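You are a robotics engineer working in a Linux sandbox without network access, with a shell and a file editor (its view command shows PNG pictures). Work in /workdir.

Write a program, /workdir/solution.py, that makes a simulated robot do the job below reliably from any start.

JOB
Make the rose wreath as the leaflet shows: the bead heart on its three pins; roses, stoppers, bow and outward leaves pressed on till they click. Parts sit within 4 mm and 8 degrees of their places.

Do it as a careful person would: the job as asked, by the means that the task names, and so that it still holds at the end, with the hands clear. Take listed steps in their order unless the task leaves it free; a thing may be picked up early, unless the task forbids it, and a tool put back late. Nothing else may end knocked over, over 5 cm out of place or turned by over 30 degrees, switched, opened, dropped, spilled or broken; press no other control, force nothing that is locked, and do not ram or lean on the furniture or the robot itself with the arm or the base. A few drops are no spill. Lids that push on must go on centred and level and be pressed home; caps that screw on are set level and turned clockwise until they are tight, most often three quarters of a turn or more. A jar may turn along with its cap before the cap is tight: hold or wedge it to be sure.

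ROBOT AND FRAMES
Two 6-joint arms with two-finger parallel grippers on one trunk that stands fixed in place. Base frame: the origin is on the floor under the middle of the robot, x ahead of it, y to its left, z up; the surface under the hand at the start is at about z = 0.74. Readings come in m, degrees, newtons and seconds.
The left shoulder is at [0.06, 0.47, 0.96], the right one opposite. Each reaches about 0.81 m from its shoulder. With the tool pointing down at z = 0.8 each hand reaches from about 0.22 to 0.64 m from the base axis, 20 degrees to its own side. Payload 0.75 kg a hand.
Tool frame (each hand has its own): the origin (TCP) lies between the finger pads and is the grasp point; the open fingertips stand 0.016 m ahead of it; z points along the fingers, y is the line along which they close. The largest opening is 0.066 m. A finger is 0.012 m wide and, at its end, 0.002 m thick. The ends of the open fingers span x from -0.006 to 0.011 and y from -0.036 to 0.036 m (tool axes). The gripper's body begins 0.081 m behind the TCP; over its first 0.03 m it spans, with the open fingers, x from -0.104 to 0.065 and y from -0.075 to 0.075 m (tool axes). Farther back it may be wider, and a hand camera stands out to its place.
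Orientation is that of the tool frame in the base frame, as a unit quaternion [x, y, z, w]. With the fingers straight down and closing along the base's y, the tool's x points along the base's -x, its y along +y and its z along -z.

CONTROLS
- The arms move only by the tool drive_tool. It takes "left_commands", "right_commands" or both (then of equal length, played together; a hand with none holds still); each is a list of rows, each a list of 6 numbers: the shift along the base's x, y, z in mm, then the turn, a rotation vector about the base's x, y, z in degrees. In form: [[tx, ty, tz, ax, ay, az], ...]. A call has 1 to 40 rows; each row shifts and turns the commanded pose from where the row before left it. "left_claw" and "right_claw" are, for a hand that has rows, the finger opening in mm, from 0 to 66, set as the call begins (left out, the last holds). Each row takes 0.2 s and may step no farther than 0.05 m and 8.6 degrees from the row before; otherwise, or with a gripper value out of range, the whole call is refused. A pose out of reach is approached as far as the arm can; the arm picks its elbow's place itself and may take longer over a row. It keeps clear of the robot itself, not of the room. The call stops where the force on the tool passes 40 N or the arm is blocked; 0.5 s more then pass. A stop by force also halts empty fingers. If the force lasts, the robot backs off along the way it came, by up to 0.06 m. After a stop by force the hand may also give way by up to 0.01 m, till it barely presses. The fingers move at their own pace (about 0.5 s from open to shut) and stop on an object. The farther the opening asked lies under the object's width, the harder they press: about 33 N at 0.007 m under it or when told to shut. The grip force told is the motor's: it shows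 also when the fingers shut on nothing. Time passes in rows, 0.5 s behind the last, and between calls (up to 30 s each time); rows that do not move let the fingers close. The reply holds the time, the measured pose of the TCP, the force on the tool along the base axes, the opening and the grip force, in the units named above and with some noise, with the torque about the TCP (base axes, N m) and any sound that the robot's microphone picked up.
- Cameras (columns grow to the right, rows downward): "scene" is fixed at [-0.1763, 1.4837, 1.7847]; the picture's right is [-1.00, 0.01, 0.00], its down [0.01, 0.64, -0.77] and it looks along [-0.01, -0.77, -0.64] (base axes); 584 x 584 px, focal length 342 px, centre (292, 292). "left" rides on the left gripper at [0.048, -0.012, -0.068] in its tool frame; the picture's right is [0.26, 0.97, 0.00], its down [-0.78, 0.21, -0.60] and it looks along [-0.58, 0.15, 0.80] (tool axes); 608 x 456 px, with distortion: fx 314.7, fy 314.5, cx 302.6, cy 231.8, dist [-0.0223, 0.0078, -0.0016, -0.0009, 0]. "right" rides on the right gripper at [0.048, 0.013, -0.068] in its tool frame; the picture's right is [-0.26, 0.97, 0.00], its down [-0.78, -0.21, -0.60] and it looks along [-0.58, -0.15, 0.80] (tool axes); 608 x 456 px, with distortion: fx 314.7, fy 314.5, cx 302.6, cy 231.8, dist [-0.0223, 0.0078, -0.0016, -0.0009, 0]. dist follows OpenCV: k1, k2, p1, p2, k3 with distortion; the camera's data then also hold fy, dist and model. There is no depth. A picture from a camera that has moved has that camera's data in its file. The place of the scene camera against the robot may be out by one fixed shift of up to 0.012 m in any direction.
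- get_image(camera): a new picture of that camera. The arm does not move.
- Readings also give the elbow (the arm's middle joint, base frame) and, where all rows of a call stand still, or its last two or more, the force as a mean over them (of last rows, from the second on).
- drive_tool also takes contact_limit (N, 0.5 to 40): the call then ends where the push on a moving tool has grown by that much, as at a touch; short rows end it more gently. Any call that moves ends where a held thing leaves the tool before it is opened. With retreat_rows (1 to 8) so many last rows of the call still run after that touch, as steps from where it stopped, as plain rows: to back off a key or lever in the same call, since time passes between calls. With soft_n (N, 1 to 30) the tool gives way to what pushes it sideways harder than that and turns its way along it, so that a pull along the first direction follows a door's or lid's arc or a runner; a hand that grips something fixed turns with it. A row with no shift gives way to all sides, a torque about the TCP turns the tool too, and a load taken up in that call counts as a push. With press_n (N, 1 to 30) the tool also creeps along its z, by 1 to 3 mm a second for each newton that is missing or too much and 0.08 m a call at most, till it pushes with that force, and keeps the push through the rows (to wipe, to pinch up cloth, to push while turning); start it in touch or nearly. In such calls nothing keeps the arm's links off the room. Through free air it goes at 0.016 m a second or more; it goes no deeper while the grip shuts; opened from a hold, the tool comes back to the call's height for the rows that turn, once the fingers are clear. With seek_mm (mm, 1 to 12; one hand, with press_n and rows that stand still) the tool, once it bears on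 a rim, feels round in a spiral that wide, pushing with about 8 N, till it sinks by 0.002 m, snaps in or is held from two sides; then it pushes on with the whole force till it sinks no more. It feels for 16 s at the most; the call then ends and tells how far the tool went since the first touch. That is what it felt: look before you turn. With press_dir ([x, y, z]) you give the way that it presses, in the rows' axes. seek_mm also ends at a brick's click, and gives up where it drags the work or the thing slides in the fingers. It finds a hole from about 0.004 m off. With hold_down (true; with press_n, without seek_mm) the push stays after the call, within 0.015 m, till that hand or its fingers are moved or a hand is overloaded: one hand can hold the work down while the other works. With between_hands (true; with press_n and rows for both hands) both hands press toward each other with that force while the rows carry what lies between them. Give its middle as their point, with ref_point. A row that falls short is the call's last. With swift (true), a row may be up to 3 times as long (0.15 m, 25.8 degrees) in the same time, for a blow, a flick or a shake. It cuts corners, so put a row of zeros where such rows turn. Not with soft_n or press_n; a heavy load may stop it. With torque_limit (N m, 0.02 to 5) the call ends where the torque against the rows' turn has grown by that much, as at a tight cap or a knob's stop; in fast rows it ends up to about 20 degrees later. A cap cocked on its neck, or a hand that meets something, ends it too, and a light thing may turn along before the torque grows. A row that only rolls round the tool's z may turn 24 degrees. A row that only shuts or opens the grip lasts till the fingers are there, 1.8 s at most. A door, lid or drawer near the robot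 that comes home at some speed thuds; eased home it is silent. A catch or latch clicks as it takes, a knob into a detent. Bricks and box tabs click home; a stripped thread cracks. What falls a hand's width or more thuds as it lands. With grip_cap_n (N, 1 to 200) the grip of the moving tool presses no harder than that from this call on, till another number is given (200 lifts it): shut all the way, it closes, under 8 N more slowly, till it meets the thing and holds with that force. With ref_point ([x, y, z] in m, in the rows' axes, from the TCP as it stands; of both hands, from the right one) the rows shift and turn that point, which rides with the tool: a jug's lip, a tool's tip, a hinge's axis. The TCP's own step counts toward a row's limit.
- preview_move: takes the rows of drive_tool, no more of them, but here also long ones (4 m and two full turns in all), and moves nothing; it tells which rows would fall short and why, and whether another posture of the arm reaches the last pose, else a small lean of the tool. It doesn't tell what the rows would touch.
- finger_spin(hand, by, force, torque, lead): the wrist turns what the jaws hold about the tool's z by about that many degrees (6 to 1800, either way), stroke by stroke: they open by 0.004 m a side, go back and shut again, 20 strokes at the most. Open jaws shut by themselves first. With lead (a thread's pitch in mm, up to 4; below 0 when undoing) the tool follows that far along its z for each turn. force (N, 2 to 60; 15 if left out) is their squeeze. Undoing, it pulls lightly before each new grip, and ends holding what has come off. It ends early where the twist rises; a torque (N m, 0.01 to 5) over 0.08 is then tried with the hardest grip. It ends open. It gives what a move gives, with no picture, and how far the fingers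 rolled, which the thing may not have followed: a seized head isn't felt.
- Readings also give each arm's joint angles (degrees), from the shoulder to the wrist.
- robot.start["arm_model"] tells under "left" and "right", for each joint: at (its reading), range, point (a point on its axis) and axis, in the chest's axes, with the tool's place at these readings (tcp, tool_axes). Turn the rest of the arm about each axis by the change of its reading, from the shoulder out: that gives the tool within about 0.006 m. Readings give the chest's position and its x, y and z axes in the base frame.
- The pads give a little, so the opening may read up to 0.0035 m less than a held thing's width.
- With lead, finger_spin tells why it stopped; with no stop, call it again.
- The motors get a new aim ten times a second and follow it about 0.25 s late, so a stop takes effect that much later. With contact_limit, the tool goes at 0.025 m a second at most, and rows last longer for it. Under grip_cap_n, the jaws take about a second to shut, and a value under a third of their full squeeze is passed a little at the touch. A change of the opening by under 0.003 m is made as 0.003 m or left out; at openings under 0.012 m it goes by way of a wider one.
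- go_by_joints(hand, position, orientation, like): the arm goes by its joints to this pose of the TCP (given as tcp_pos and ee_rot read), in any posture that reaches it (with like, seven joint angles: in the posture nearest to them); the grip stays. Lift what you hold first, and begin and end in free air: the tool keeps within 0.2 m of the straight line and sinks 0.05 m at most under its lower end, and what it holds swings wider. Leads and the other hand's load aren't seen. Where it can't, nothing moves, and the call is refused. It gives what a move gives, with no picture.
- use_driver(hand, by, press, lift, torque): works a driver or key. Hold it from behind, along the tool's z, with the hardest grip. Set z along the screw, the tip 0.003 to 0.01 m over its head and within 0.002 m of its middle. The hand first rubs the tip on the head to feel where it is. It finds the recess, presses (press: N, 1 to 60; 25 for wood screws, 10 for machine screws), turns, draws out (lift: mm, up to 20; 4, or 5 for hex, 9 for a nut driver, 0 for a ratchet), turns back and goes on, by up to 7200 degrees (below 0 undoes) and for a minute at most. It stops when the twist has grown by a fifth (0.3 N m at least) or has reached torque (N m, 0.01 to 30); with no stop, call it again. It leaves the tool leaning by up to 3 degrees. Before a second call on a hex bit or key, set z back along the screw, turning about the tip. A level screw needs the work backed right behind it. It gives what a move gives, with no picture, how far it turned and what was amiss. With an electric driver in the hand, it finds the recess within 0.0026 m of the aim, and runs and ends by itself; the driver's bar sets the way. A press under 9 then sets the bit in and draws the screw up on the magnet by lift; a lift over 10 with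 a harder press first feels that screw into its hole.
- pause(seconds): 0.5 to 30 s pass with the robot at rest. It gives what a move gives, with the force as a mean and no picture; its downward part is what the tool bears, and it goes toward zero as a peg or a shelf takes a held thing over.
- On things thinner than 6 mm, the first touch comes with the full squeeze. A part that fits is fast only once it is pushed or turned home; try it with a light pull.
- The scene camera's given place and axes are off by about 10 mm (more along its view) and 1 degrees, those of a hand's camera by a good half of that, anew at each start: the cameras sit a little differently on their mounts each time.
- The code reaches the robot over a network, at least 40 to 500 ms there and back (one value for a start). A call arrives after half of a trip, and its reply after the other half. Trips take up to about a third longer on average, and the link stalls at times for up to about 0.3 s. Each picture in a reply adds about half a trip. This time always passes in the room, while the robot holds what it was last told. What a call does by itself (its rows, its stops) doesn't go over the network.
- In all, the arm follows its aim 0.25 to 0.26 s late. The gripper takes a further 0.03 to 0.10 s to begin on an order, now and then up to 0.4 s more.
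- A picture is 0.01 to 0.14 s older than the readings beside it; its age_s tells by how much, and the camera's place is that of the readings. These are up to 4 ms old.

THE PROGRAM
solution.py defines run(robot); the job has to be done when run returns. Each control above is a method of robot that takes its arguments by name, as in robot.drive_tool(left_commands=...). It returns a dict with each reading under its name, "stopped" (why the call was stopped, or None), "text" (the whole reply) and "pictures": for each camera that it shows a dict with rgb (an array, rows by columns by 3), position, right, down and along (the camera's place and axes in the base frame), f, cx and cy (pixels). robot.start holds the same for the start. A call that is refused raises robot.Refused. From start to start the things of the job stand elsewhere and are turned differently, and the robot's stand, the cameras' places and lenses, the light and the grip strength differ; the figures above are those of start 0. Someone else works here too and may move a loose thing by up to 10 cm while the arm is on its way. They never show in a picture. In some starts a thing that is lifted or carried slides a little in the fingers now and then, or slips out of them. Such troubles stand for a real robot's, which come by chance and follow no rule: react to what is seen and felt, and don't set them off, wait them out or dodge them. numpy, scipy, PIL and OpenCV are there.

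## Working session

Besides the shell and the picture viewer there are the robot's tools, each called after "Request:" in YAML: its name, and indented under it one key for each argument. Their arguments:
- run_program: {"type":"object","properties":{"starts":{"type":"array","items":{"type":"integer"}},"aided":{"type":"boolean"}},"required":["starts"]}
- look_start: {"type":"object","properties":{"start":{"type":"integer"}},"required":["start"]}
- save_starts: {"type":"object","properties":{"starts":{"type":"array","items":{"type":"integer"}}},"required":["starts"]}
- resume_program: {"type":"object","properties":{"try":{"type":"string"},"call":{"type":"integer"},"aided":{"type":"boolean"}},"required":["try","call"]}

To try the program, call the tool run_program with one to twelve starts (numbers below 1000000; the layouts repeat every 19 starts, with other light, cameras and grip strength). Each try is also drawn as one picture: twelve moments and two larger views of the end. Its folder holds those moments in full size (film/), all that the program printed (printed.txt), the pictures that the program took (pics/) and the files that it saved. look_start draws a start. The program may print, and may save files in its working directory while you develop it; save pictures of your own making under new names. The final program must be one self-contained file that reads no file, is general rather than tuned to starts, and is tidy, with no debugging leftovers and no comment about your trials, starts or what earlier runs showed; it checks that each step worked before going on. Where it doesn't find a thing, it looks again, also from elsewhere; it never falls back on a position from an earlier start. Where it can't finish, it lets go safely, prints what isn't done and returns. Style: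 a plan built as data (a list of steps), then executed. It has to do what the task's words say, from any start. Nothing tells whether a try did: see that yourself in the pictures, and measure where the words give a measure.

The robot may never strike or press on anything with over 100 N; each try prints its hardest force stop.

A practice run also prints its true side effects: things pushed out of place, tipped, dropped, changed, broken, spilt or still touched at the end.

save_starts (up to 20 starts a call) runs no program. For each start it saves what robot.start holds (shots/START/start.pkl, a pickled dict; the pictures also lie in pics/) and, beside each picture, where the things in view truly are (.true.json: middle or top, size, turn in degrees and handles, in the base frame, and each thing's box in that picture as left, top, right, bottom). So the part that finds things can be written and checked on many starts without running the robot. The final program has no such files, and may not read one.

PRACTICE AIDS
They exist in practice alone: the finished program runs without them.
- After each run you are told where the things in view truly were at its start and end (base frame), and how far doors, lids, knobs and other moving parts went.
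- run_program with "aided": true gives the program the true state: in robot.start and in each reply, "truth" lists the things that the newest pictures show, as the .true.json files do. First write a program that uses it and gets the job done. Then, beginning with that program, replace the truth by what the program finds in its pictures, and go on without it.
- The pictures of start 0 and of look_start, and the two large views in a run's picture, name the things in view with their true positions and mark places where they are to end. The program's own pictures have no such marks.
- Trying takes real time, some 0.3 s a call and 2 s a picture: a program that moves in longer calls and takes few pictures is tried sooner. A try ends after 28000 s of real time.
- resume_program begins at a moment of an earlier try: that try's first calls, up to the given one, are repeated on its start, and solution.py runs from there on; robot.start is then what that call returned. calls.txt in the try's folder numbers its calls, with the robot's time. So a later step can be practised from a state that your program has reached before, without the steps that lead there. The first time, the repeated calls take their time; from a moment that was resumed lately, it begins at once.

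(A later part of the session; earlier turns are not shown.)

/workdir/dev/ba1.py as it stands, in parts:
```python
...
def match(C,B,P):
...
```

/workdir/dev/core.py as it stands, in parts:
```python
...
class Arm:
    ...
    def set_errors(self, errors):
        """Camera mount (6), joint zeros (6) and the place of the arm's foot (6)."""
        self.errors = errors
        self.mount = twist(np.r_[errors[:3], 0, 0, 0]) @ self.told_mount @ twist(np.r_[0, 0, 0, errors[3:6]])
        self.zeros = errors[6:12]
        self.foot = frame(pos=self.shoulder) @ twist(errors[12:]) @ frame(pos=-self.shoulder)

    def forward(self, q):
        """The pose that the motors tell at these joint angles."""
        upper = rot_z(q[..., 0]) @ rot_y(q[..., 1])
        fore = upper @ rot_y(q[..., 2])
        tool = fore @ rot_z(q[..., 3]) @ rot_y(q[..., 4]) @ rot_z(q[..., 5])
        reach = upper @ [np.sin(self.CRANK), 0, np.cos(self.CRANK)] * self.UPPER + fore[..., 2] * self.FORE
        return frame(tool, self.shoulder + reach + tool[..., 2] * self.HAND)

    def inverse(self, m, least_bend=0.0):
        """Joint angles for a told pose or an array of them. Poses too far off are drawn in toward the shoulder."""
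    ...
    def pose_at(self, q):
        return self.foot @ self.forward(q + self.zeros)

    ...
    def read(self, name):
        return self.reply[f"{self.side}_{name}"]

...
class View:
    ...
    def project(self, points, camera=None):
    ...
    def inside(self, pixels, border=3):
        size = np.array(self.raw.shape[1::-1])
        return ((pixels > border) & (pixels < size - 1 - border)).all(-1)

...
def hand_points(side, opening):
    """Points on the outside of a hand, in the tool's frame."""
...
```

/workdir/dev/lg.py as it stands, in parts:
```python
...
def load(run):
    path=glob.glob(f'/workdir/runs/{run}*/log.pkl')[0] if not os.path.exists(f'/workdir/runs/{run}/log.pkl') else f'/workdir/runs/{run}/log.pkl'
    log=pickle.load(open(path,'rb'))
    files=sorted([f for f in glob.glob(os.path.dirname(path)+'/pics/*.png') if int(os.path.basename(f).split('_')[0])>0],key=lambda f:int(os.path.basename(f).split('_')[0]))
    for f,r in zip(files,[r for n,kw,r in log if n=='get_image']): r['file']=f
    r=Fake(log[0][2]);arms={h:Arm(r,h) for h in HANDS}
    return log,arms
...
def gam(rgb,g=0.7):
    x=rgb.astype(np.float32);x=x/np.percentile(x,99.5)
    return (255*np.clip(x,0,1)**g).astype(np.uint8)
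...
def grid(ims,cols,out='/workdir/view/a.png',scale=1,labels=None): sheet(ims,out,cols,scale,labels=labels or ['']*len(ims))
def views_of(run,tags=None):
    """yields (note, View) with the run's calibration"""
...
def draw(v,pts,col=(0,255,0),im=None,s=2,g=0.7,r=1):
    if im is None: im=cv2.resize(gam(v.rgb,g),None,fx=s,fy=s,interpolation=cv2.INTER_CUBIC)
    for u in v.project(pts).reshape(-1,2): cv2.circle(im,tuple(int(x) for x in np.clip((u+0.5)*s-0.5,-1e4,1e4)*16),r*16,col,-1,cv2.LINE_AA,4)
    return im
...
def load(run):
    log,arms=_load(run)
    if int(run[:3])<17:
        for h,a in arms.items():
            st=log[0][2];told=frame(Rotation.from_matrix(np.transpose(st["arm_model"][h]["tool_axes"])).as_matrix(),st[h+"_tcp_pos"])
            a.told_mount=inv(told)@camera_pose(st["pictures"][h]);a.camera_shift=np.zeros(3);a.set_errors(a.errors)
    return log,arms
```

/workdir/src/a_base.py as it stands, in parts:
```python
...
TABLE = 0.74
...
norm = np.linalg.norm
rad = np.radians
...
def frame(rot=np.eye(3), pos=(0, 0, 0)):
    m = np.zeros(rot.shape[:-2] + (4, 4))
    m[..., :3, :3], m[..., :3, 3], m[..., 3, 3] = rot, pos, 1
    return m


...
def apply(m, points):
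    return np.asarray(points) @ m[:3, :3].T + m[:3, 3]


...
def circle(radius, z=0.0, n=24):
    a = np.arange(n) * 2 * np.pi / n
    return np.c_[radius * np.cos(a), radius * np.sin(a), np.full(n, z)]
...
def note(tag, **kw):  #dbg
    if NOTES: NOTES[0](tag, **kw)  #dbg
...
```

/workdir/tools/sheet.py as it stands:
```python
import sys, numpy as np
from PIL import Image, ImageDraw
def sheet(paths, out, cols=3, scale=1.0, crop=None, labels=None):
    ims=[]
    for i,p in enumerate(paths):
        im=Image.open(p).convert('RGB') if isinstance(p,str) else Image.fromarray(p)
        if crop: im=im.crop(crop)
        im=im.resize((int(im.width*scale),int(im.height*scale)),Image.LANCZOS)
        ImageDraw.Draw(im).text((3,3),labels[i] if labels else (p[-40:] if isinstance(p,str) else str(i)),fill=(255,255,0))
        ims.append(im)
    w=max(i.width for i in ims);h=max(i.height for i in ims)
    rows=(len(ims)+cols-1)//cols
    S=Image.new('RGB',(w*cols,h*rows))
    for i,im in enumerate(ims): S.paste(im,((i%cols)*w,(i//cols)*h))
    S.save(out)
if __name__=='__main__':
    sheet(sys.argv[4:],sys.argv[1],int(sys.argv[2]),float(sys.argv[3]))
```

```bash
cd /workdir && cat dev/e9.py; ls -la runs/016_start9 | head -20; grep -n -A3 "^bead heart \[" runs/017_start13/out.txt | tail -9 | cut -c1-200;  grep -A8 "^bead heart \[" runs/017_start2/out.txt | tail -9 | cut -c1-200; grep -h "shut" runs/017_start13/out.txt | head -12 | cut -c1-150
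```

```text
def go(robot):
    arm=Arm(robot,'left');res=[]
    rng=np.random.default_rng(this_start())
    for w in (12,24,36,48,62):
      arm.send([],rest=6,claw=w/1000);n=len(res)
      while len(res)<n+150:
        y=rng.uniform(-0.1,0.45);z=rng.uniform(0.755,0.87)
        m=tool_pose((0.29,y,z),rng.uniform(-np.pi,np.pi),0)
        tilt=rng.normal(0,rad(16),2);m[:3,:3]=Rotation.from_rotvec([*tilt,0]).as_matrix()@m[:3,:3]
        if min(arm.margin(m),arm.margin(shifted(m,(-0.1,0,0))))<rad(8) or abs(arm.inverse(m)[3])>rad(50): continue
        qs=np.linspace(arm.sent,arm.inverse(m),5);ps=[arm.forward(q) for q in qs]+[shifted(m,(-0.004*k,0,0)) for k in range(1,36)]
        rows=[np.r_[(b[:3,3]-a[:3,3])*1000,np.degrees(turn_between(a,b))].tolist() for a,b in zip(ps,ps[1:])]
        try: r=robot._r.preview_move(left_commands=rows)
        except robot.Refused as e: print('refused',e);continue
        res.append((m,w,r['text']))
    pickle.dump(res,open('probe.pkl','wb'))
total 860
drwxr-xr-x  4 agent agent   4096 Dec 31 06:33 .
drwxr-xr-x 44 agent agent   4096 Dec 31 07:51 ..
-rw-r--r--  1 agent agent   1775 Jan  1  1970 calls.txt
drwxr-xr-x  2 agent agent   4096 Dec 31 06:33 film
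-rw-r--r--  1 agent agent 848960 Jan  1  1970 film.png
drwxr-xr-x  2 agent agent   4096 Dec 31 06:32 pics
-rw-r--r--  1 agent agent    625 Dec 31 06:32 printed.txt
-rw-r--r--  1 agent agent    704 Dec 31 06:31 solution.py
366:bead heart [0.0, 0.0] left from [447.38, 438.87] cost 7.97 lean 0.0 via None call 591
367-   inspect [-0.5, -0.05] 0.8 290
368-   at [1.35, 0.05, 0.44] 1
369-   shut [0.25, -0.15, -0.28] [-0.64, 0.33, -0.05] 0.83 w 13.2 g 24.9 grip [74.39, -114.89, 21.0]
--
381:bead heart [0.0, 0.0] right from [468.4, -91.02] cost 6.55 lean 10.0 via None call 629
382-   inspect [-0.6, 0.1] 0.91 394
383-   at [0.95, -1.24, 0.28] 1
384-   shut [-0.14, -0.08, -0.39] [-0.37, 0.19, -0.23] 0.85 w 13.2 g 24.5 grip [29.05, -74.22, 24.82]
bead heart [0.0, 0.0] left from [430.9, 341.69] cost 22.68 lean 14.0 via None call 659
   inspect [-0.18, -0.03] 0.87 363
   at [1.9, -0.11, 0.89] 0.6
   shut [0.28, 0.23, -0.1] [0.1, -0.2, 0.13] 0.77 w 13.0 g 32.8 grip [-42.82, 69.77, 36.84]
   watch [-0.64, 0.22, -0.0] [-0.02, 0.42, 0.15] q 0.81 639
   form [0.19, 0.08] -9.64 q 0.85 145
     seen [[-8.47, 1.57, 45.26], [-6.77, 3.69, 51.35], [-9.26, 4.22, 45.75]]
     lower 30.0 [[-0.43, 4.77, 24.8], [-0.82, 4.19, 28.36], [-0.21, 4.09, 26.88]] [-4.79, 6.84, 0.0]
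   watch [-1.0, -0.02, 0.55] [0.06, 0.64, 0.28] q 0.84 568
   shut [2.12, 2.52, 0.42] [0.2, -0.44, -0.35] 0.54 w 43.3 g 25.6 grip [13.28, 1.05, 33.16]
   shut [-0.01, -0.09, 0.26] [0.02, 0.26, -0.72] 0.75 w 43.8 g 24.7 grip [10.18, -0.18, 33.75]
   shut [-0.11, 0.16, -0.18] [-0.09, -0.04, 0.63] 0.83 w 43.6 g 24.8 grip [12.33, -0.08, 33.49]
   shut [0.34, -0.38, 0.03] [-0.31, -0.54, -0.99] 0.64 w 43.1 g 24.9 grip [11.36, -0.38, 34.56]
   shut [-0.29, -0.15, 0.43] [0.0, 0.12, -0.15] 0.83 w 43.1 g 24.5 grip [4.58, -0.11, 36.11]
   shut [0.19, -0.05, -0.14] [-0.0, 0.04, -0.54] 0.81 w 43.6 g 24.9 grip [7.69, -0.27, 35.71]
   shut [0.38, 0.19, -0.06] [0.05, -0.05, -0.33] 0.82 w 43.8 g 25.5 grip [10.49, 0.25, 34.8]
   shut [0.05, -0.03, 0.25] [-0.05, -0.07, 0.18] 0.78 w 43.3 g 24.8 grip [4.91, -0.12, 35.22]
   shut [-0.24, 0.02, 0.11] [-0.05, -0.14, -0.03] 0.86 w 43.1 g 25.1 grip [2.86, -0.02, 34.91]
   shut [-0.65, -0.13, -0.2] [0.14, 0.07, 0.22] 0.85 w 43.6 g 25.4 grip [7.38, -0.45, 37.38]
   shut [-1.35, -0.62, 0.02] [-0.02, -0.05, 0.28] 0.78 w 43.1 g 24.7 grip [6.71, -0.06, 35.27]
   shut [-0.32, 0.49, 0.36] [-0.06, -0.04, 0.12] 0.83 w 43.3 g 25.1 grip [2.85, 0.03, 35.36]
```

```bash
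cd /workdir && cat > dev/an55.py <<'EOF'
from lg import *
for run,lo,hi in(('017_start13',414,419),('017_start13',453,459),('017_start2',522,528),('017_start12',424,430)):
    log,arms=load(run);print(run)
    for n,kw,r in log:
        if n=='drive_tool' and lo<=r['n']<=hi:
            side='left' if 'left_commands' in kw else 'right';R=np.array(kw[side+'_commands'])
            print(r['n'],side,len(R),r['clock'],r[side+'_tcp_pos'],r[side+'_grip_width'],r[side+'_grasp_force'],r.get('heard'),r['stopped'])
            if len(R)>8 and side=='left' and hi in(459,528): print(np.round(R).astype(int).tolist())
EOF
cd dev && python3 an55.py | cut -c1-900
```

```text
017_start13
414 left 6 736.7 [0.3989, 0.5646, 0.7639] 0.0306 0.1 None None
415 left 4 738.4 [0.3991, 0.5646, 0.7635] 0.0132 24.6 None None
416 left 1 739.2 [0.3991, 0.5646, 0.7635] 0.0132 25.2 None None
418 left 19 741.8 [0.4223, 0.5288, 0.8772] 0.0 17.3 None stopped in row 6 (left hand): the held thing left the tool; the commanded pose is now the measured one
419 left 2 742.9 [0.4223, 0.5288, 0.8772] 0.0 17.5 None None
017_start13
453 left 6 814.6 [0.4093, 0.5759, 0.7624] 0.0297 0.1 None None
454 left 4 816.3 [0.41, 0.5761, 0.7623] 0.0132 25.4 None None
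455 left 1 817.2 [0.41, 0.5761, 0.7623] 0.0132 24.9 None None
457 left 19 822.1 [0.4236, 0.2076, 0.8523] 0.0132 24.8 None None
[[3, 0, 37, 0, -1, 0], [0, -1, 29, 0, 0, 0], [0, -1, 29, 0, 0, 0], [0, -1, 29, 0, 0, 0], [15, -32, -8, -1, 1, 0], [13, -31, 0, 0, 0, 0], [11, -32, 0, 0, 0, 0], [8, -34, 0, 0, 0, 0], [5, -35, 0, 0, 0, 0], [1, -36, 0, 0, 0, 0], [-2, -37, 0, 0, 0, 0], [-5, -37, 0, 0, 0, 0], [-9, -37, 0, 0, 0, 0], [-12, -36, 0, 0, 0, 0], [-16, -36, 0, 0, 0, 0], [-4, 3, -25, 0, 1, 0], [0, 0, 0, 0, 0, 0], [0, 0, 0, 0, 0, 0], [0, 0, 0, 0, 0, 0]]
458 right 19 826.6 [0.3279, 0.0401, 0.9361] 0.066 0.0 None None
459 left 1 827.5 [0.4227, 0.2073, 0.8512] 0.0132 25.4 None None
017_start2
522 left 6 947.9 [0.3625, 0.5577, 0.7584] 0.0301 0.0 None None
523 left 4 949.6 [0.3625, 0.5576, 0.7583] 0.013 33.0 None None
524 left 1 950.5 [0.3625, 0.5576, 0.7583] 0.013 33.7 None None
526 left 18 955.3 [0.473, 0.24, 0.8481] 0.013 32.9 None None
[[10, 3, 38, 1, -2, 0], [-1, 0, 29, 0, 0, 0], [-1, 0, 29, 0, 0, 0], [-1, 0, 29, 0, 0, 0], [22, -22, -7, 0, 1, 0], [21, -25, 0, 0, 0, 0], [19, -28, 0, 0, 0, 0], [16, -31, 0, 0, 0, 0], [13, -33, 0, 0, 0, 0], [10, -36, 0, 0, 0, 0], [6, -37, 0, 0, 0, 0], [2, -39, 0, 0, 0, 0], [-2, -39, 0, 0, 0, 0], [-6, -40, 0, 0, 0, 0], [-4, 2, -27, 0, 1, 0], [0, 0, 0, 0, 0, 0], [0, 0, 0, 0, 0, 0], [0, 0, 0, 0, 0, 0]]
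527 right 18 959.9 [0.3519, 0.0198, 0.9387] 0.066 0.1 None None
528 left 1 960.8 [0.4722, 0.2401, 0.8473] 0.013 32.8 None None
017_start12
424 left 3 697.5 [0.3173, 0.5097, 0.7575] 0.0308 1.8 None None
425 left 4 699.1 [0.3191, 0.5109, 0.7567] 0.013 33.2 None None
426 left 1 699.9 [0.3191, 0.5109, 0.7567] 0.013 32.7 None None
428 left 19 704.5 [0.3593, 0.1454, 0.8425] 0.013 32.8 None None
429 right 18 709.0 [0.3329, 0.019, 0.9361] 0.066 0.1 None None
430 left 1 709.8 [0.3587, 0.1459, 0.8413] 0.013 33.3 None None
```

```bash
cd /workdir && grep -h -E "points|^leaf|^bow" runs/017_start19/out.txt | cut -c1-150; echo; grep -h -E "points" runs/017_start1[1246]/out.txt | cut -c1-100;  echo; grep -n -E "^survey|TROUBLE|^cream|inspect" runs/017_start8/out.txt | cut -c1-420 | head -16
```

```text
leaf sprig [140.7, 97.9] left from [563.44, 588.85] cost 0.27 lean 0.0 via None call 577
   points -6.27 [0.44, 0.14, -0.15] q 0.94 103
   points -6.42 [0.65, 0.26, -0.02] q 0.93 102
   points -6.94 [0.74, 1.18, 0.01] q 0.93 103
   points -6.58 [0.88, 0.28, -0.02] q 0.92 102
leaf sprig [140.7, -97.9] left from [266.61, 436.24] cost 4.46 lean 8.0 via None call 650
   points 8.28 [1.05, -0.29, -0.02] q 0.85 105
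   points 7.74 [1.34, -0.1, -0.0] q 0.78 105
   points 8.16 [1.35, 0.1, 0.01] q 0.81 108
   points 6.88 [2.87, 1.27, 0.17] q 0.84 108
leaf sprig [39.3, 150.1] left from [248.87, 235.97] cost 0.08 lean 0.0 via None call 723
   points -6.72 [-0.82, -0.94, 0.03] q 0.94 150
   points -6.39 [-0.32, -0.91, 0.12] q 0.94 155
   points -6.49 [-0.31, -0.85, 0.1] q 0.95 156
   points -6.65 [-0.53, -0.85, 0.09] q 0.94 138
leaf sprig [39.3, -150.1] left from [609.31, 291.47] cost 1.07 lean 0.0 via None call 793
   points 7.0 [0.1, -1.07, 0.01] q 0.86 110
   points 6.5 [0.86, -1.26, -0.02] q 0.86 112
   points 6.52 [1.07, -1.26, 0.02] q 0.88 112
   points 5.65 [2.34, -1.48, -0.0] q 0.9 111
bow [-126.0, 0.0] left from [277.27, 31.64] cost 6.31 lean 0.0 via None call 881
   points -0.09 [-0.38, -0.82, 0.77] q 0.87 316

   points -0.21 [-1.17, -0.47, 0.02] q 0.94 154
   points -0.37 [1.72, 0.25, 0.12] q 0.91 85
   points 0.2 [0.33, -0.89, 0.24] q 0.94 152
   points 0.77 [-1.57, -0.65, 0.3] q 0.89 124
   points -0.7 [-0.24, -0.23, 0.75] q 0.86 316
   points 0.36 [0.17, 0.76, -0.01] q 0.93 114
   points 1.16 [1.79, -0.21, 0.28] q 0.92 84
   points 1.12 [-0.14, 1.14, 0.13] q 0.95 111
   points -1.75 [-0.09, -0.94, -0.03] q 0.85 113
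   points -2.48 [-0.25, -1.39, 0.37] q 0.79 332
   points -0.05 [0.69, 0.52, 0.11] q 0.95 119
   points -1.3 [1.22, -1.53, 0.22] q 0.92 94
   points 0.05 [0.33, 1.09, 0.17] q 0.95 114
   points 1.04 [0.13, -1.06, 0.15] q 0.86 120
   points 3.2 [-0.66, -1.06, 0.51] q 0.93 276
   points -0.38 [0.88, 1.16, -0.01] q 0.15 268
   points 0.84 [0.62, 0.27, 0.01] q 0.94 122
   points 1.61 [0.64, -0.24, -0.0] q 0.89 87
   points 2.16 [0.21, 0.92, 0.04] q 0.93 119
   points 1.82 [0.84, -0.95, -0.04] q 0.86 110
   points 0.59 [-0.03, -0.38, 0.67] q 0.86 316

5:survey {'red rose': [[484.0, -188.0], [594.0, -374.0]], 'cream rose': [[488.0, -282.0], [350.0, -172.0], [360.0, -238.0]], 'pink rose': [[352.0, -342.0], [282.0, -352.0], [554.0, -290.0], [598.0, -70.0], [600.0, -156.0], [428.0, -374.0]], 'bead heart': [[355.0, 415.0]], 'leaf sprig': [[557.0, 405.0], [560.0, 516.0], [236.0, 314.0], [271.0, 180.0]], 'bow': [[254.0, -163.0]], 'stopper': [[540.0, 274.0], [632.0, 500.0
7:   inspect [-1.22, 1.08] 0.64 159
23:   inspect [3.17, -0.94] 0.92 146
36:cream rose [82.0, 36.0] right from [488.0, -282.0] cost 5.08 lean 8.0 via [292.0, -28.0] call 138
37:   inspect [-0.32, 0.24] 0.94 158
42:cream rose [82.0, 36.0] left from [292.59, -28.1] cost 0.06 lean 0.0 via None call 155
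43:   inspect [1.89, 0.27] 0.93 217
53:cream rose [82.0, -36.0] right from [360.0, -238.0] cost 2.4 lean 22.0 via None call 185
54:   inspect [0.0, 0.0] 0.0 188
55:cream rose: the cream rose is no longer where it was
56:TROUBLE the cream rose is no longer where it was call 189 [(None, 'snap', 0.0599, [0.361, -0.222, 0.825])]
58:survey {'red rose': [], 'cream rose': [[350.0, -172.0]], 'pink rose': [[352.0, -344.0], [554.0, -292.0], [280.0, -352.0], [430.0, -374.0], [600.0, -158.0], [596.0, -70.0]], 'bead heart': [[355.0, 415.0]], 'leaf sprig': [[560.0, 517.0], [557.0, 406.0], [235.0, 310.0], [271.0, 180.0]], 'bow': [[255.0, -163.0]], 'stopper': [[540.0, 274.0], [632.0, 502.0], [598.0, 138.0]]} [0.67, 0.1] 514
59:cream rose [82.0, -36.0] right from [350.0, -172.0] cost 2.39 lean 22.0 via None call 217
60:   inspect [0.65, 3.33] 0.89 167
72:cream rose: no cream rose is in sight and in reach
73:TROUBLE no cream rose is in sight and in reach call 243 [(None, 'snap', 0.0514, [0.451, 0.022, 0.853])]
```

```bash
cd /workdir && sed -n '/^leaf sprig \[140.7, 97.9/,/^leaf sprig \[140.7, -97/p' runs/017_start19/out.txt | cut -c1-150 | tail -16; cat > dev/an56.py <<'EOF'
from lg import *
log,arms=load('017_start19')
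for n,kw,r in log:
    if n=='drive_tool' and 603<=r['n']<=622:
        side='left' if 'left_commands' in kw else 'right';R=np.array(kw[side+'_commands']);a=arms[side];a.reply=r
        print(r['n'],len(R),R.sum(0).round(1),kw.get(side+'_claw'),np.degrees(a.joints).round(1),r[side+'_grip_width'],r[side+'_wrist_torque'],r.get('heard'))
V,arms,form=views_of('017_start8',('survey','hover'))
ims=[];labs=[]
for v in [v for v in V if 186<v.n<215][:4]:
    im=cv2.resize(gam(v.rgb,0.7),None,fx=1,fy=1);im=draw(v,circle(0.025,TABLE+0.028)+(0.405,-0.284,0),im=im,s=1);ims.append(im);labs.append(str(v.n))
grid(ims,2,labels=labs)
EOF
cd dev && python3 an56.py
```

```text
     press 4 [0.64, -0.83, 1.59] rot [0.2, 0.3, -0.1] F [-2.7, 1.9, 5.9] 
     press 8 [0.68, -0.81, 1.28] rot [0.3, 0.5, -0.0] F [-1.7, 1.6, 10.8] 
     press 12 [0.48, -0.5, 0.28] rot [0.3, 0.5, -0.0] F [-0.2, 1.0, 15.4] snap
   form [-0.68, 0.0] -1.29 q 0.8 51
   points -6.27 [0.44, 0.14, -0.15] q 0.94 103
   at [-1.05, 0.19, -1.17] 1
   form [-0.28, -0.06] -1.38 q 0.83 50
   points -6.42 [0.65, 0.26, -0.02] q 0.93 102
   at [-0.72, -0.0, -1.28] 1
   form [-0.91, 0.19] -1.43 q 0.72 20
   points -6.94 [0.74, 1.18, 0.01] q 0.93 103
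   at [0.51, -0.22, -0.95] 0.6
   form [-0.39, -0.21] -1.45 q 0.69 17
   points -6.58 [0.88, 0.28, -0.02] q 0.92 102
   at [-0.81, 0.6, 0.3] 1
leaf sprig [140.7, -97.9] left from [266.61, 436.24] cost 4.46 lean 8.0 via None call 650
603 3 [0. 0. 0. 0. 0. 0.] 22.0 [-23.7  45.1  74.    1.9  63.3 -52.8] 0.0218 [0.0, 0.04, 0.05] None
604 7 [ 4.1 -1.4 62.5 -0.3 -1.   0.2] None [-23.7  41.   71.    1.7  71.1 -52.8] 0.0218 [0.01, -0.04, 0.03] None
605 2 [0. 0. 0. 0. 0. 0.] 66.0 [-23.7  40.7  71.1   2.   70.8 -52.9] 0.0658 [-0.04, 0.04, -0.02] None
606 1 [0. 0. 0. 0. 0. 0.] None [-23.7  40.7  71.1   1.9  70.8 -52.8] 0.0658 [-0.07, 0.01, -0.01] None
608 2 [0. 0. 0. 0. 0. 0.] 22.0 [-23.7  40.7  71.1   1.9  70.8 -52.8] 0.0218 [0.0, 0.04, -0.01] None
609 6 [ -8.7   3.6 -52.6   0.6   1.7  -0.2] None [-23.7  42.9  74.3   1.9  65.1 -52.7] 0.0218 [0.03, 0.03, 0.05] None
610 6 [  1.3  -0.7 -17.9  -0.1  -0.2   0.3] None [-23.7  44.8  74.7   1.8  62.6 -52.9] 0.0218 [0.03, 0.03, -0.05] None
611 5 [0. 0. 0. 0. 0. 0.] 0.0 [-23.7  44.9  74.7   1.9  62.6 -53.1] 0.0148 [-0.09, -0.05, -0.02] None
612 4 [-0.6 -1.5  0.  -0.1  0.3 -7. ] None [-23.7  44.8  74.8   1.8  62.5 -46.7] 0.0148 [0.0, -0.02, 0.15] None
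613 2 [ 4.7 -0.3  7.2 -0.6 -0.9  0.4] None [-23.7  44.9  74.6   1.7  62.7 -46.7] 0.0146 [0.06, 0.05, 0.06] None
614 3 [0. 0. 0. 0. 0. 0.] 22.0 [-23.7  44.9  74.6   1.5  62.6 -46.6] 0.0217 [-0.02, -0.04, 0.01] None
615 7 [ 3.9 -1.4 62.5 -0.3 -1.   0.2] None [-23.7  40.8  71.6   1.5  70.1 -46.3] 0.0217 [-0.02, -0.05, 0.03] None
616 2 [0. 0. 0. 0. 0. 0.] 66.0 [-23.7  40.6  71.4   1.7  70.4 -46.2] 0.066 [-0.04, -0.01, 0.0] None
617 1 [0. 0. 0. 0. 0. 0.] None [-23.7  40.6  71.3   1.7  70.4 -46.2] 0.066 [-0.04, -0.05, -0.01] None
619 2 [0. 0. 0. 0. 0. 0.] 22.0 [-23.7  40.5  71.3   1.5  70.1 -46.3] 0.022 [-0.03, 0.02, 0.02] None
620 6 [-10.7   5.8 -54.    1.1   1.8   0.3] None [-23.7  42.6  75.5   1.7  64.  -46.6] 0.022 [-0.02, 0.08, -0.03] None
621 6 [  3.1   0.9 -17.1  -0.2  -0.4   0.2] None [-23.7  44.6  75.6   1.8  61.5 -46.9] 0.022 [-0.03, 0.06, 0.0] None
622 5 [0. 0. 0. 0. 0. 0.] 0.0 [-23.7  44.6  75.5   1.9  61.7 -47. ] 0.0146 [-0.12, -0.17, -0.07] None
```

View /workdir/view/a.png

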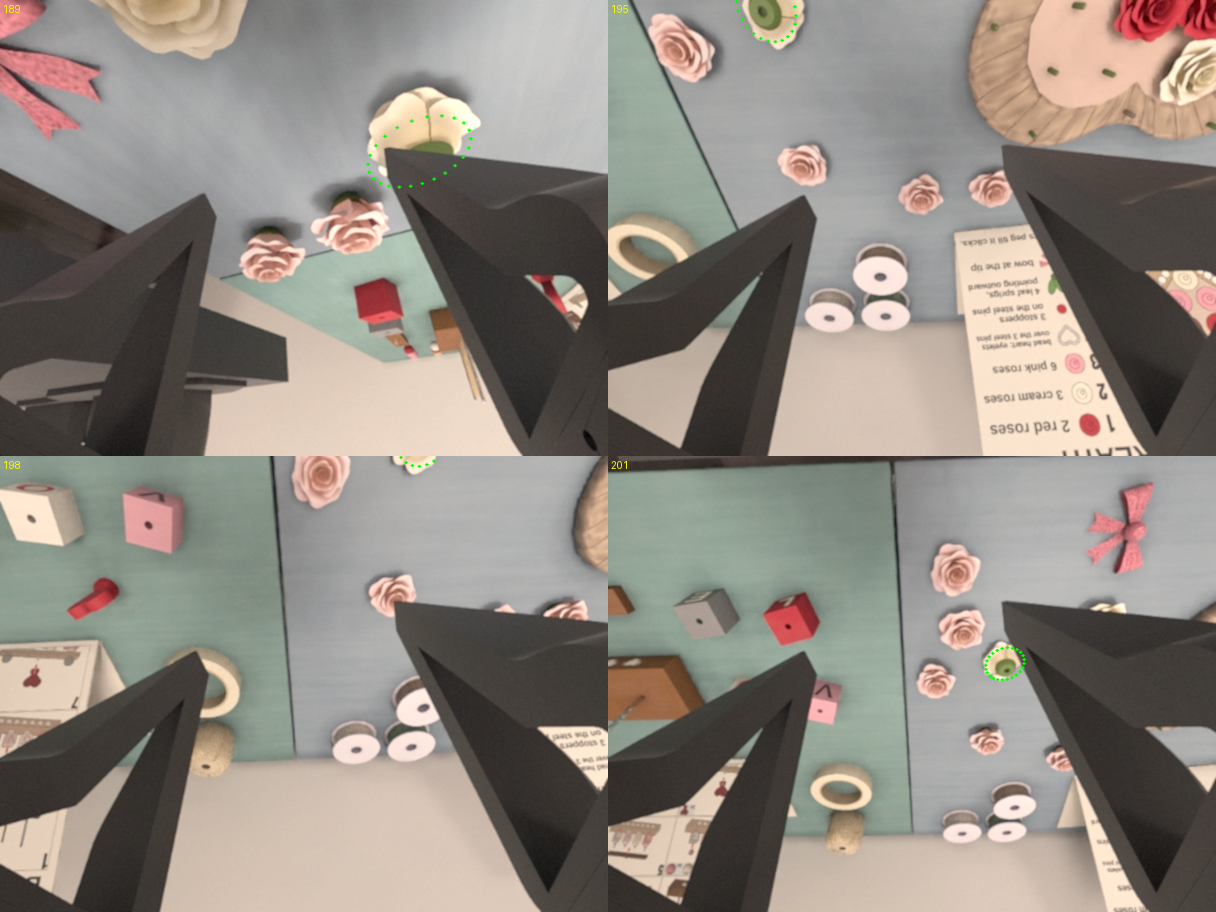

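```bash
cd /workdir && grep -n -E "^survey|TROUBLE" runs/014_start8/out.txt runs/017_start14/out.txt runs/017_start16/out.txt runs/014_start1/out.txt runs/014_start19/out.txt runs/014_start9/out.txt| cut -c1-330 | head -24; cat > dev/an56.py <<'EOF'
from lg import *
V,arms,form=views_of('017_start8')
ims=[];labs=[]
p=np.array([0.360,-0.238,TABLE+0.028])
for v in V:
    u=v.project([p])
    if 60<v.n<195 and v.inside(u,-20)[0] and (p-v.camera[:3,3])@v.camera[:3,2]>0.03:
        im=cv2.resize(gam(v.rgb,0.7),None,fx=0.5,fy=0.5);im=draw(v,circle(0.025)+p,im=im,s=0.5);ims.append(im);labs.append(str(v.n)+v.note.get('tag',''))
grid(ims[-12:],4,labels=labs[-12:])
log,arms=load('017_start8')
for n,kw,r in log:
    if n=='drive_tool' and 136<=r['n']<=190 and (r.get('heard') or r['n']>183): print(r['n'],r['clock'],r.get('heard'),r['right_tcp_pos'],r['left_tcp_pos'])
EOF
cd dev && python3 an56.py
```

```text
runs/014_start8/out.txt:5:survey {'red rose': [[486.0, -188.0], [594.0, -374.0]], 'cream rose': [[490.0, -282.0], [352.0, -172.0], [360.0, -238.0]], 'pink rose': [[354.0, -342.0], [282.0, -352.0], [554.0, -290.0], [602.0, -156.0], [598.0, -70.0], [430.0, -374.0]], 'bead heart': [[355.0, 415.0]], 'leaf sprig': [[559.0, 517.0], [5
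runs/014_start8/out.txt:203:TROUBLE the form is no longer where it was call 343 [(None, 'snap', 0.0433, [0.46, -0.036, 0.854])]
runs/014_start8/out.txt:205:survey {'red rose': [], 'cream rose': [], 'pink rose': [[600.0, -158.0], [596.0, -68.0]], 'bead heart': [[355.0, 415.0]], 'leaf sprig': [[560.0, 518.0], [557.0, 407.0], [235.0, 310.0], [271.0, 180.0]], 'bow': [[255.0, -162.0]], 'stopper': [[540.0, 274.0], [632.0, 502.0], [598.0, 138.0]]} [0.67, 0.1] 5
runs/014_start8/out.txt:342:TROUBLE the form is no longer where it was call 561 [(None, 'snap', 0.0111, [0.521, -0.03, 0.829])]
runs/014_start8/out.txt:344:survey {'red rose': [], 'cream rose': [], 'pink rose': [], 'bead heart': [], 'leaf sprig': [[559.0, 517.0], [551.0, 403.0], [237.0, 314.0]], 'bow': [[255.0, -162.0]], 'stopper': []} [0.67, 0.1] 489
runs/014_start8/out.txt:368:TROUBLE the form is no longer where it was call 608 [(None, 'snap', 0.0107, [0.523, -0.036, 0.812])]
runs/014_start8/out.txt:370:survey {'red rose': [], 'cream rose': [], 'pink rose': [], 'bead heart': [], 'leaf sprig': [[559.0, 517.0], [561.0, 157.0], [289.0, -43.0]], 'bow': [[255.0, -162.0]], 'stopper': []} [0.67, 0.1] 507
runs/014_start8/out.txt:387:TROUBLE the form is no longer where it was call 641 [(None, 'snap', 0.0107, [0.522, -0.036, 0.816])]
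runs/014_start8/out.txt:389:survey {'red rose': [], 'cream rose': [], 'pink rose': [], 'bead heart': [], 'leaf sprig': [[560.0, 517.0], [235.0, 310.0], [561.0, 154.0]], 'bow': [[255.0, -162.0]], 'stopper': []} [0.67, 0.1] 490
runs/014_start8/out.txt:421:TROUBLE no leaf sprig is in sight and in reach call 709 [(None, 'snap', 0.0218, [0.432, 0.214, 0.841])]
runs/014_start8/out.txt:423:survey {'red rose': [], 'cream rose': [], 'pink rose': [], 'bead heart': [], 'leaf sprig': [[539.0, -12.0]], 'bow': [[255.0, -162.0]], 'stopper': []} [0.67, 0.1] 511
runs/014_start8/out.txt:425:TROUBLE no leaf sprig is in sight and in reach call 730 [(None, 'snap', 0.0659, [0.23, 0.18, 1.024])]
runs/014_start8/out.txt:427:survey {'red rose': [], 'cream rose': [], 'pink rose': [], 'bead heart': [], 'leaf sprig': [[560.0, 157.0]], 'bow': [[255.0, -162.0]], 'stopper': []} [0.67, 0.1] 487
runs/014_start8/out.txt:429:TROUBLE no leaf sprig is in sight and in reach call 751 [(None, 'snap', 0.0659, [0.233, 0.223, 1.025])]
runs/014_start8/out.txt:431:survey {'red rose': [], 'cream rose': [], 'pink rose': [], 'bead heart': [], 'leaf sprig': [[560.0, 154.0]], 'bow': [[255.0, -163.0]], 'stopper': []} [0.67, 0.1] 482
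runs/014_start8/out.txt:433:TROUBLE no leaf sprig is in sight and in reach call 772 [(None, 'snap', 0.0659, [0.233, 0.264, 1.026])]
runs/014_start8/out.txt:435:survey {'red rose': [], 'cream rose': [], 'pink rose': [], 'bead heart': [], 'leaf sprig': [[538.0, -12.0]], 'bow': [[255.0, -162.0]], 'stopper': []} [0.67, 0.1] 503
runs/014_start8/out.txt:437:TROUBLE no leaf sprig is in sight and in reach call 793 [(None, 'snap', 0.0659, [0.232, 0.181, 1.024])]
runs/014_start8/out.txt:439:survey {'red rose': [], 'cream rose': [], 'pink rose': [], 'bead heart': [], 'leaf sprig': [[289.0, -44.0]], 'bow': [[255.0, -162.0]], 'stopper': []} [0.67, 0.1] 484
runs/017_start14/out.txt:5:survey {'red rose': [[266.0, -350.0], [358.0, -306.0]], 'cream rose': [[286.0, -154.0], [500.0, -290.0], [358.0, -230.0]], 'pink rose': [[522.0, -372.0], [598.0, -208.0], [260.0, -230.0], [518.0, -202.0], [604.0, -298.0], [424.0, -152.0]], 'bead heart': [[337.0, 434.0]], 'leaf sprig': [[545.0, 429.0], 
runs/017_start14/out.txt:35:TROUBLE the cream rose is no longer where it was call 138 [(None, '', 0.06, [0.274, -0.125, 0.813])]
runs/017_start14/out.txt:37:survey {'red rose': [], 'cream rose': [[498.0, -288.0], [338.0, -156.0], [360.0, -230.0]], 'pink rose': [[522.0, -372.0], [518.0, -202.0], [260.0, -230.0], [598.0, -208.0], [422.0, -152.0], [604.0, -296.0]], 'bead heart': [[337.0, 434.0]], 'leaf sprig': [[270.0, 289.0], [545.0, 430.0], [582.0, 495.0],
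runs/017_start16/out.txt:5:survey {'red rose': [[224.0, -372.0], [334.0, -432.0]], 'cream rose': [[434.0, -386.0], [306.0, -218.0], [306.0, -296.0]], 'pink rose': [[220.0, -248.0], [550.0, -364.0], [498.0, -250.0], [584.0, -250.0], [394.0, -278.0], [420.0, -198.0]], 'bead heart': [[294.0, 374.0]], 'leaf sprig': [[207.0, 180.0], 
runs/017_start16/out.txt:25:TROUBLE the fingers did not get down to the red rose call 122 [(None, 'snap', 0.06, [0.221, -0.372, 0.799])]
181 304.6 snap [0.2974, -0.4075, 0.99] [0.4699, 0.1159, 0.7995]
184 307.8 None [0.2974, -0.4076, 0.99] [0.4686, 0.1161, 0.7996]
185 309.8 None [0.2974, -0.4076, 0.99] [0.4697, 0.1129, 0.8519]
186 313.9 None [0.2974, -0.4076, 0.9901] [0.291, 0.4213, 0.9943]
187 319.4 None [0.3556, -0.2161, 0.8221] [0.2902, 0.4216, 0.9939]
188 320.1 None [0.3556, -0.2161, 0.8221] [0.2901, 0.4216, 0.9938]
190 321.5 None [0.353, -0.2192, 0.82] [0.29, 0.4217, 0.9938]
```

View /workdir/view/a.png

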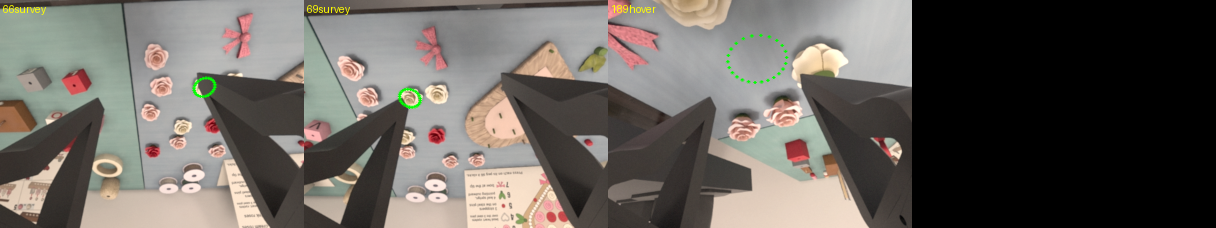

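```bash
cd /workdir && python3 - <<'EOF'
import re,glob
for f in sorted(glob.glob('runs/01[147]*/out.txt')):
    L=open(f).read().split('\n');h='';out=[]
    for i,l in enumerate(L):
        if re.match(r'(red rose|cream rose|pink rose|stopper|leaf sprig|bow|bead heart) \[',l): h=l
        m=re.match(r'   inspect \[(.*), (.*)\] ([\d.]+)',l)
        if m and (abs(float(m[1]))+abs(float(m[2]))>14 and float(m[3])>0.6 or ('no longer' in L[i+1])): out.append(h.split(' [')[0]+' '+re.search(r'from (\[.*?\])',h)[1]+' call '+h.split()[-1]+l[10:])
    print(f.split('/')[1],len(out),out[:3])
EOF
cat > dev/an56.py <<'EOF'
from lg import *
log,arms=load('017_start8')
for n,kw,r in log:
    if n=='note' and kw['tag']=='calib':
        for a,e in zip(arms.values(),kw['errors']): a.set_errors(e)
p=np.array([0.360,-0.238,TABLE+0.025]);last={}
for n,kw,r in log:
    if n=='drive_tool':
        side='left' if 'left_commands' in kw else 'right';a=arms[side]
        m=a.forward(a.joints);best=(9,)
        for row in kw[side+'_commands']:
            m=frame(Rotation.from_rotvec(rad(row[3:])).as_matrix()@m[:3,:3],m[:3,3]+np.array(row[:3])/1e3)
            t=a.pose_at(a.inverse(m));P=apply(t,np.vstack([hand_points(side,0.06),[[0,0,0.03]]]));d=norm(P-p,axis=1)
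            best=min(best,(d.min(),t[:3,3].round(3).tolist()))
        a.reply=r
        if 69<r['n']<190 and best[0]<0.085: print(r['n'],side,best)
EOF
cd dev; python3 an56.py
```

```text
011_start0 6 ['bead heart [365.71, 516.87] call 562 [-0.42, -0.61] 0.93 0.08', 'bead heart [365.76, 516.76] call 585 [-0.29, -0.66] 0.91 0.08', 'bead heart [365.75, 516.99] call 608 [-0.58, -0.83] 0.92 0.07']
011_start2 6 ['bead heart [326.13, 427.78] call 487 [-0.59, 0.52] 0.96 0.04', 'bead heart [326.01, 427.81] call 510 [-0.66, 0.36] 0.95 0.04', 'bead heart [326.1, 427.84] call 533 [-0.7, 0.4] 0.96 0.04']
011_start3 6 ['bead heart [357.58, 412.54] call 856 [-0.8, -0.23] 0.85 0.04', 'bead heart [357.7, 412.64] call 879 [-0.83, -0.15] 0.87 0.03', 'bead heart [357.59, 412.51] call 902 [-0.8, -0.18] 0.88 0.03']
011_start4 8 ['red rose [596.0, -282.0] call 57 [0.0, 0.0] 0.0 1.0', 'bead heart [338.29, 416.73] call 648 [-0.18, -0.14] 0.92 0.04', 'bead heart [338.34, 416.62] call 671 [-0.04, -0.06] 0.93 0.04']
014_start1 0 []
014_start11 9 ['red rose [274.0, -304.0] call 75 [0.65, -1.17] 0.44 170', 'red rose [274.0, -304.0] call 99 [0.5, -1.08] 0.46 165', 'red rose [354.0, -544.0] call 123 [0.58, -2.05] 0.29 170']
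014_start16 0 []
014_start19 13 ['red rose [238.0, -234.0] call 87 [-0.06, 3.92] 0.4 144', 'red rose [238.0, -234.0] call 112 [0.01, 4.18] 0.41 146', 'red rose [336.0, -444.0] call 136 [0.08, 3.17] 0.25 158']
014_start8 0 []
014_start9 1 ['pink rose [364.0, -148.0] call 176 [0.0, 0.0] 0.0 188']
017_start11 0 []
017_start12 0 []
017_start13 0 []
017_start14 1 ['cream rose [286.0, -154.0] call 134 [5.99, -1.56] 0.11 167']
017_start16 0 []
017_start19 0 []
017_start2 0 []
017_start8 1 ['cream rose [360.0, -238.0] call 185 [0.0, 0.0] 0.0 188']
117 right (np.float64(0.07961586849692605), [0.487, -0.189, 0.776])
118 right (np.float64(0.08008755448224808), [0.487, -0.189, 0.776])
119 right (np.float64(0.08060097941904813), [0.488, -0.189, 0.777])
187 right (np.float64(0.033842995604482735), [0.363, -0.217, 0.825])
188 right (np.float64(0.03326098370108151), [0.361, -0.222, 0.825])
```

```bash
cd /workdir && python3 - <<'EOF'
import re,glob,numpy as np
num=lambda l:[float(x) for x in re.findall(r'-?\d+\.\d+',l)]
for f in sorted(glob.glob('runs/01[47]*/out.txt')):
    T=open(f).read();out=[]
    for b in re.split(r'\n(?=(?:red rose|cream rose|pink rose|stopper|leaf sprig|bow|bead heart) \[)',T)[1:]:
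        L=b.split('\n');H=[num(l) for l in L if l.startswith('   held')][:2]
        if any(np.linalg.norm(x[:3])>1.5 and x[6]>0.3 for x in H): out.append(L[0][:4]+L[0].split()[-1]+':'+'>'.join(f'{x[2]:.1f}({np.linalg.norm(x[:2]):.1f})' for x in H))
    print(f.split('/')[1],' '.join(out)[:400])
EOF
cat > dev/an56.py <<'EOF'
from lg import *
log,arms=load('014_start1')
for n,kw,r in log:
    if n=='drive_tool' and 402<r['n']<409: print(r['n'],r['clock'],r['left_tcp_pos'],r['left_grip_width'],r['stopped'],r.get('heard'),np.round(kw['left_commands'])[:5,:3].tolist())
EOF
cd dev; python3 an56.py | cut -c1-300
```

```text
014_start1 red 90:3.5(0.5)>3.5(0.4) crea131:-0.4(1.5)>-0.3(1.2) pink201:-0.6(2.3)>-0.7(2.6) pink338:0.3(1.6)>0.1(1.6) pink375:-0.4(3.3)>1.2(1.3) stop528:-5.8(4.0)>0.0(0.3) leaf576:-0.1(2.3)>-0.1(2.4) bow 661:4.0(2.0)>4.0(2.0)
014_start11 crea548:-0.8(1.8)>-0.5(1.4) pink569:-0.3(1.8)>-0.0(1.1) pink635:0.9(2.4)>-0.0(2.6) pink704:-0.5(2.4)>-0.6(1.8) pink755:-0.0(1.1)>-0.1(1.5) stop1014:1.8(1.2)>1.7(1.3) stop1036:1.2(1.0)>1.2(0.9) leaf1083:1.9(0.2)>1.0(0.1) bow 1218:1.9(1.5)>1.8(1.5)
014_start16 red 55:2.1(0.2)>2.0(0.3) crea156:0.3(1.5)>-0.0(0.1) crea181:-2.1(4.9)>-0.1(0.9) pink271:-1.9(4.7)>-0.3(1.2) pink342:-0.8(1.8)>-0.9(1.6) leaf592:3.6(3.7)>3.6(3.7) bow 690:1.3(0.8)>1.8(3.7)
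014_start19 crea323:-1.5(2.2)>-1.1(1.7) pink501:-0.4(1.5) stop765:-3.4(2.7)>-14.3(5.4) stop903:-3.4(3.0)>-11.7(5.8) bow 1101:4.4(1.4)>4.3(1.6)
014_start8 pink221:-0.2(3.7)>-0.2(1.1) stop451:1.6(1.0)>1.6(1.0) stop476:0.1(2.2)>1.4(1.4)
014_start9 pink382:0.1(1.7)>0.0(2.4) leaf541:-4.4(1.0)>-4.4(1.0) bow 601:2.2(1.8)>4.2(2.6)
017_start11 red 112:-2.7(0.2)>-2.7(0.0)
017_start12 
017_start13 
017_start14 
017_start16 pink330:-2.8(0.7)>-2.5(0.9) stop583:-1.8(0.1)>-1.8(0.1) leaf710:1.9(0.9) bow 759:-2.5(1.0)>-2.4(1.1)
017_start19 leaf723:1.8(0.2)>1.6(0.2)
017_start2 
017_start8 
403 738.7 [0.3315, 0.4088, 0.758] 0.013 None None [[0.0, 0.0, 0.0], [0.0, 0.0, 0.0], [0.0, 0.0, 0.0], [0.0, 0.0, 0.0], [0.0, 0.0, 0.0]]
405 740.8 [0.3402, 0.4088, 0.8745] 0.0 stopped in row 5 (left hand): the held thing left the tool; the commanded pose is now the measured one None [[11.0, 1.0, 37.0], [-0.0, 1.0, 29.0], [-1.0, -1.0, 29.0], [-0.0, 1.0, 29.0], [18.0, -25.0, -6.0]]
406 741.9 [0.3407, 0.4088, 0.8747] 0.0 None None [[0.0, 0.0, 0.0], [0.0, 0.0, 0.0]]
407 743.4 [0.341, 0.4088, 0.8745] 0.0079 None None [[0.0, 0.0, 0.0], [0.0, 0.0, 0.0], [0.0, 0.0, 0.0]]
408 745.7 [0.3409, 0.409, 0.9283] 0.0079 None None [[3.0, -0.0, 16.0], [-0.0, 0.0, 11.0], [-0.0, 0.0, 11.0], [-0.0, 0.0, 11.0], [-0.0, 0.0, 11.0]]
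```

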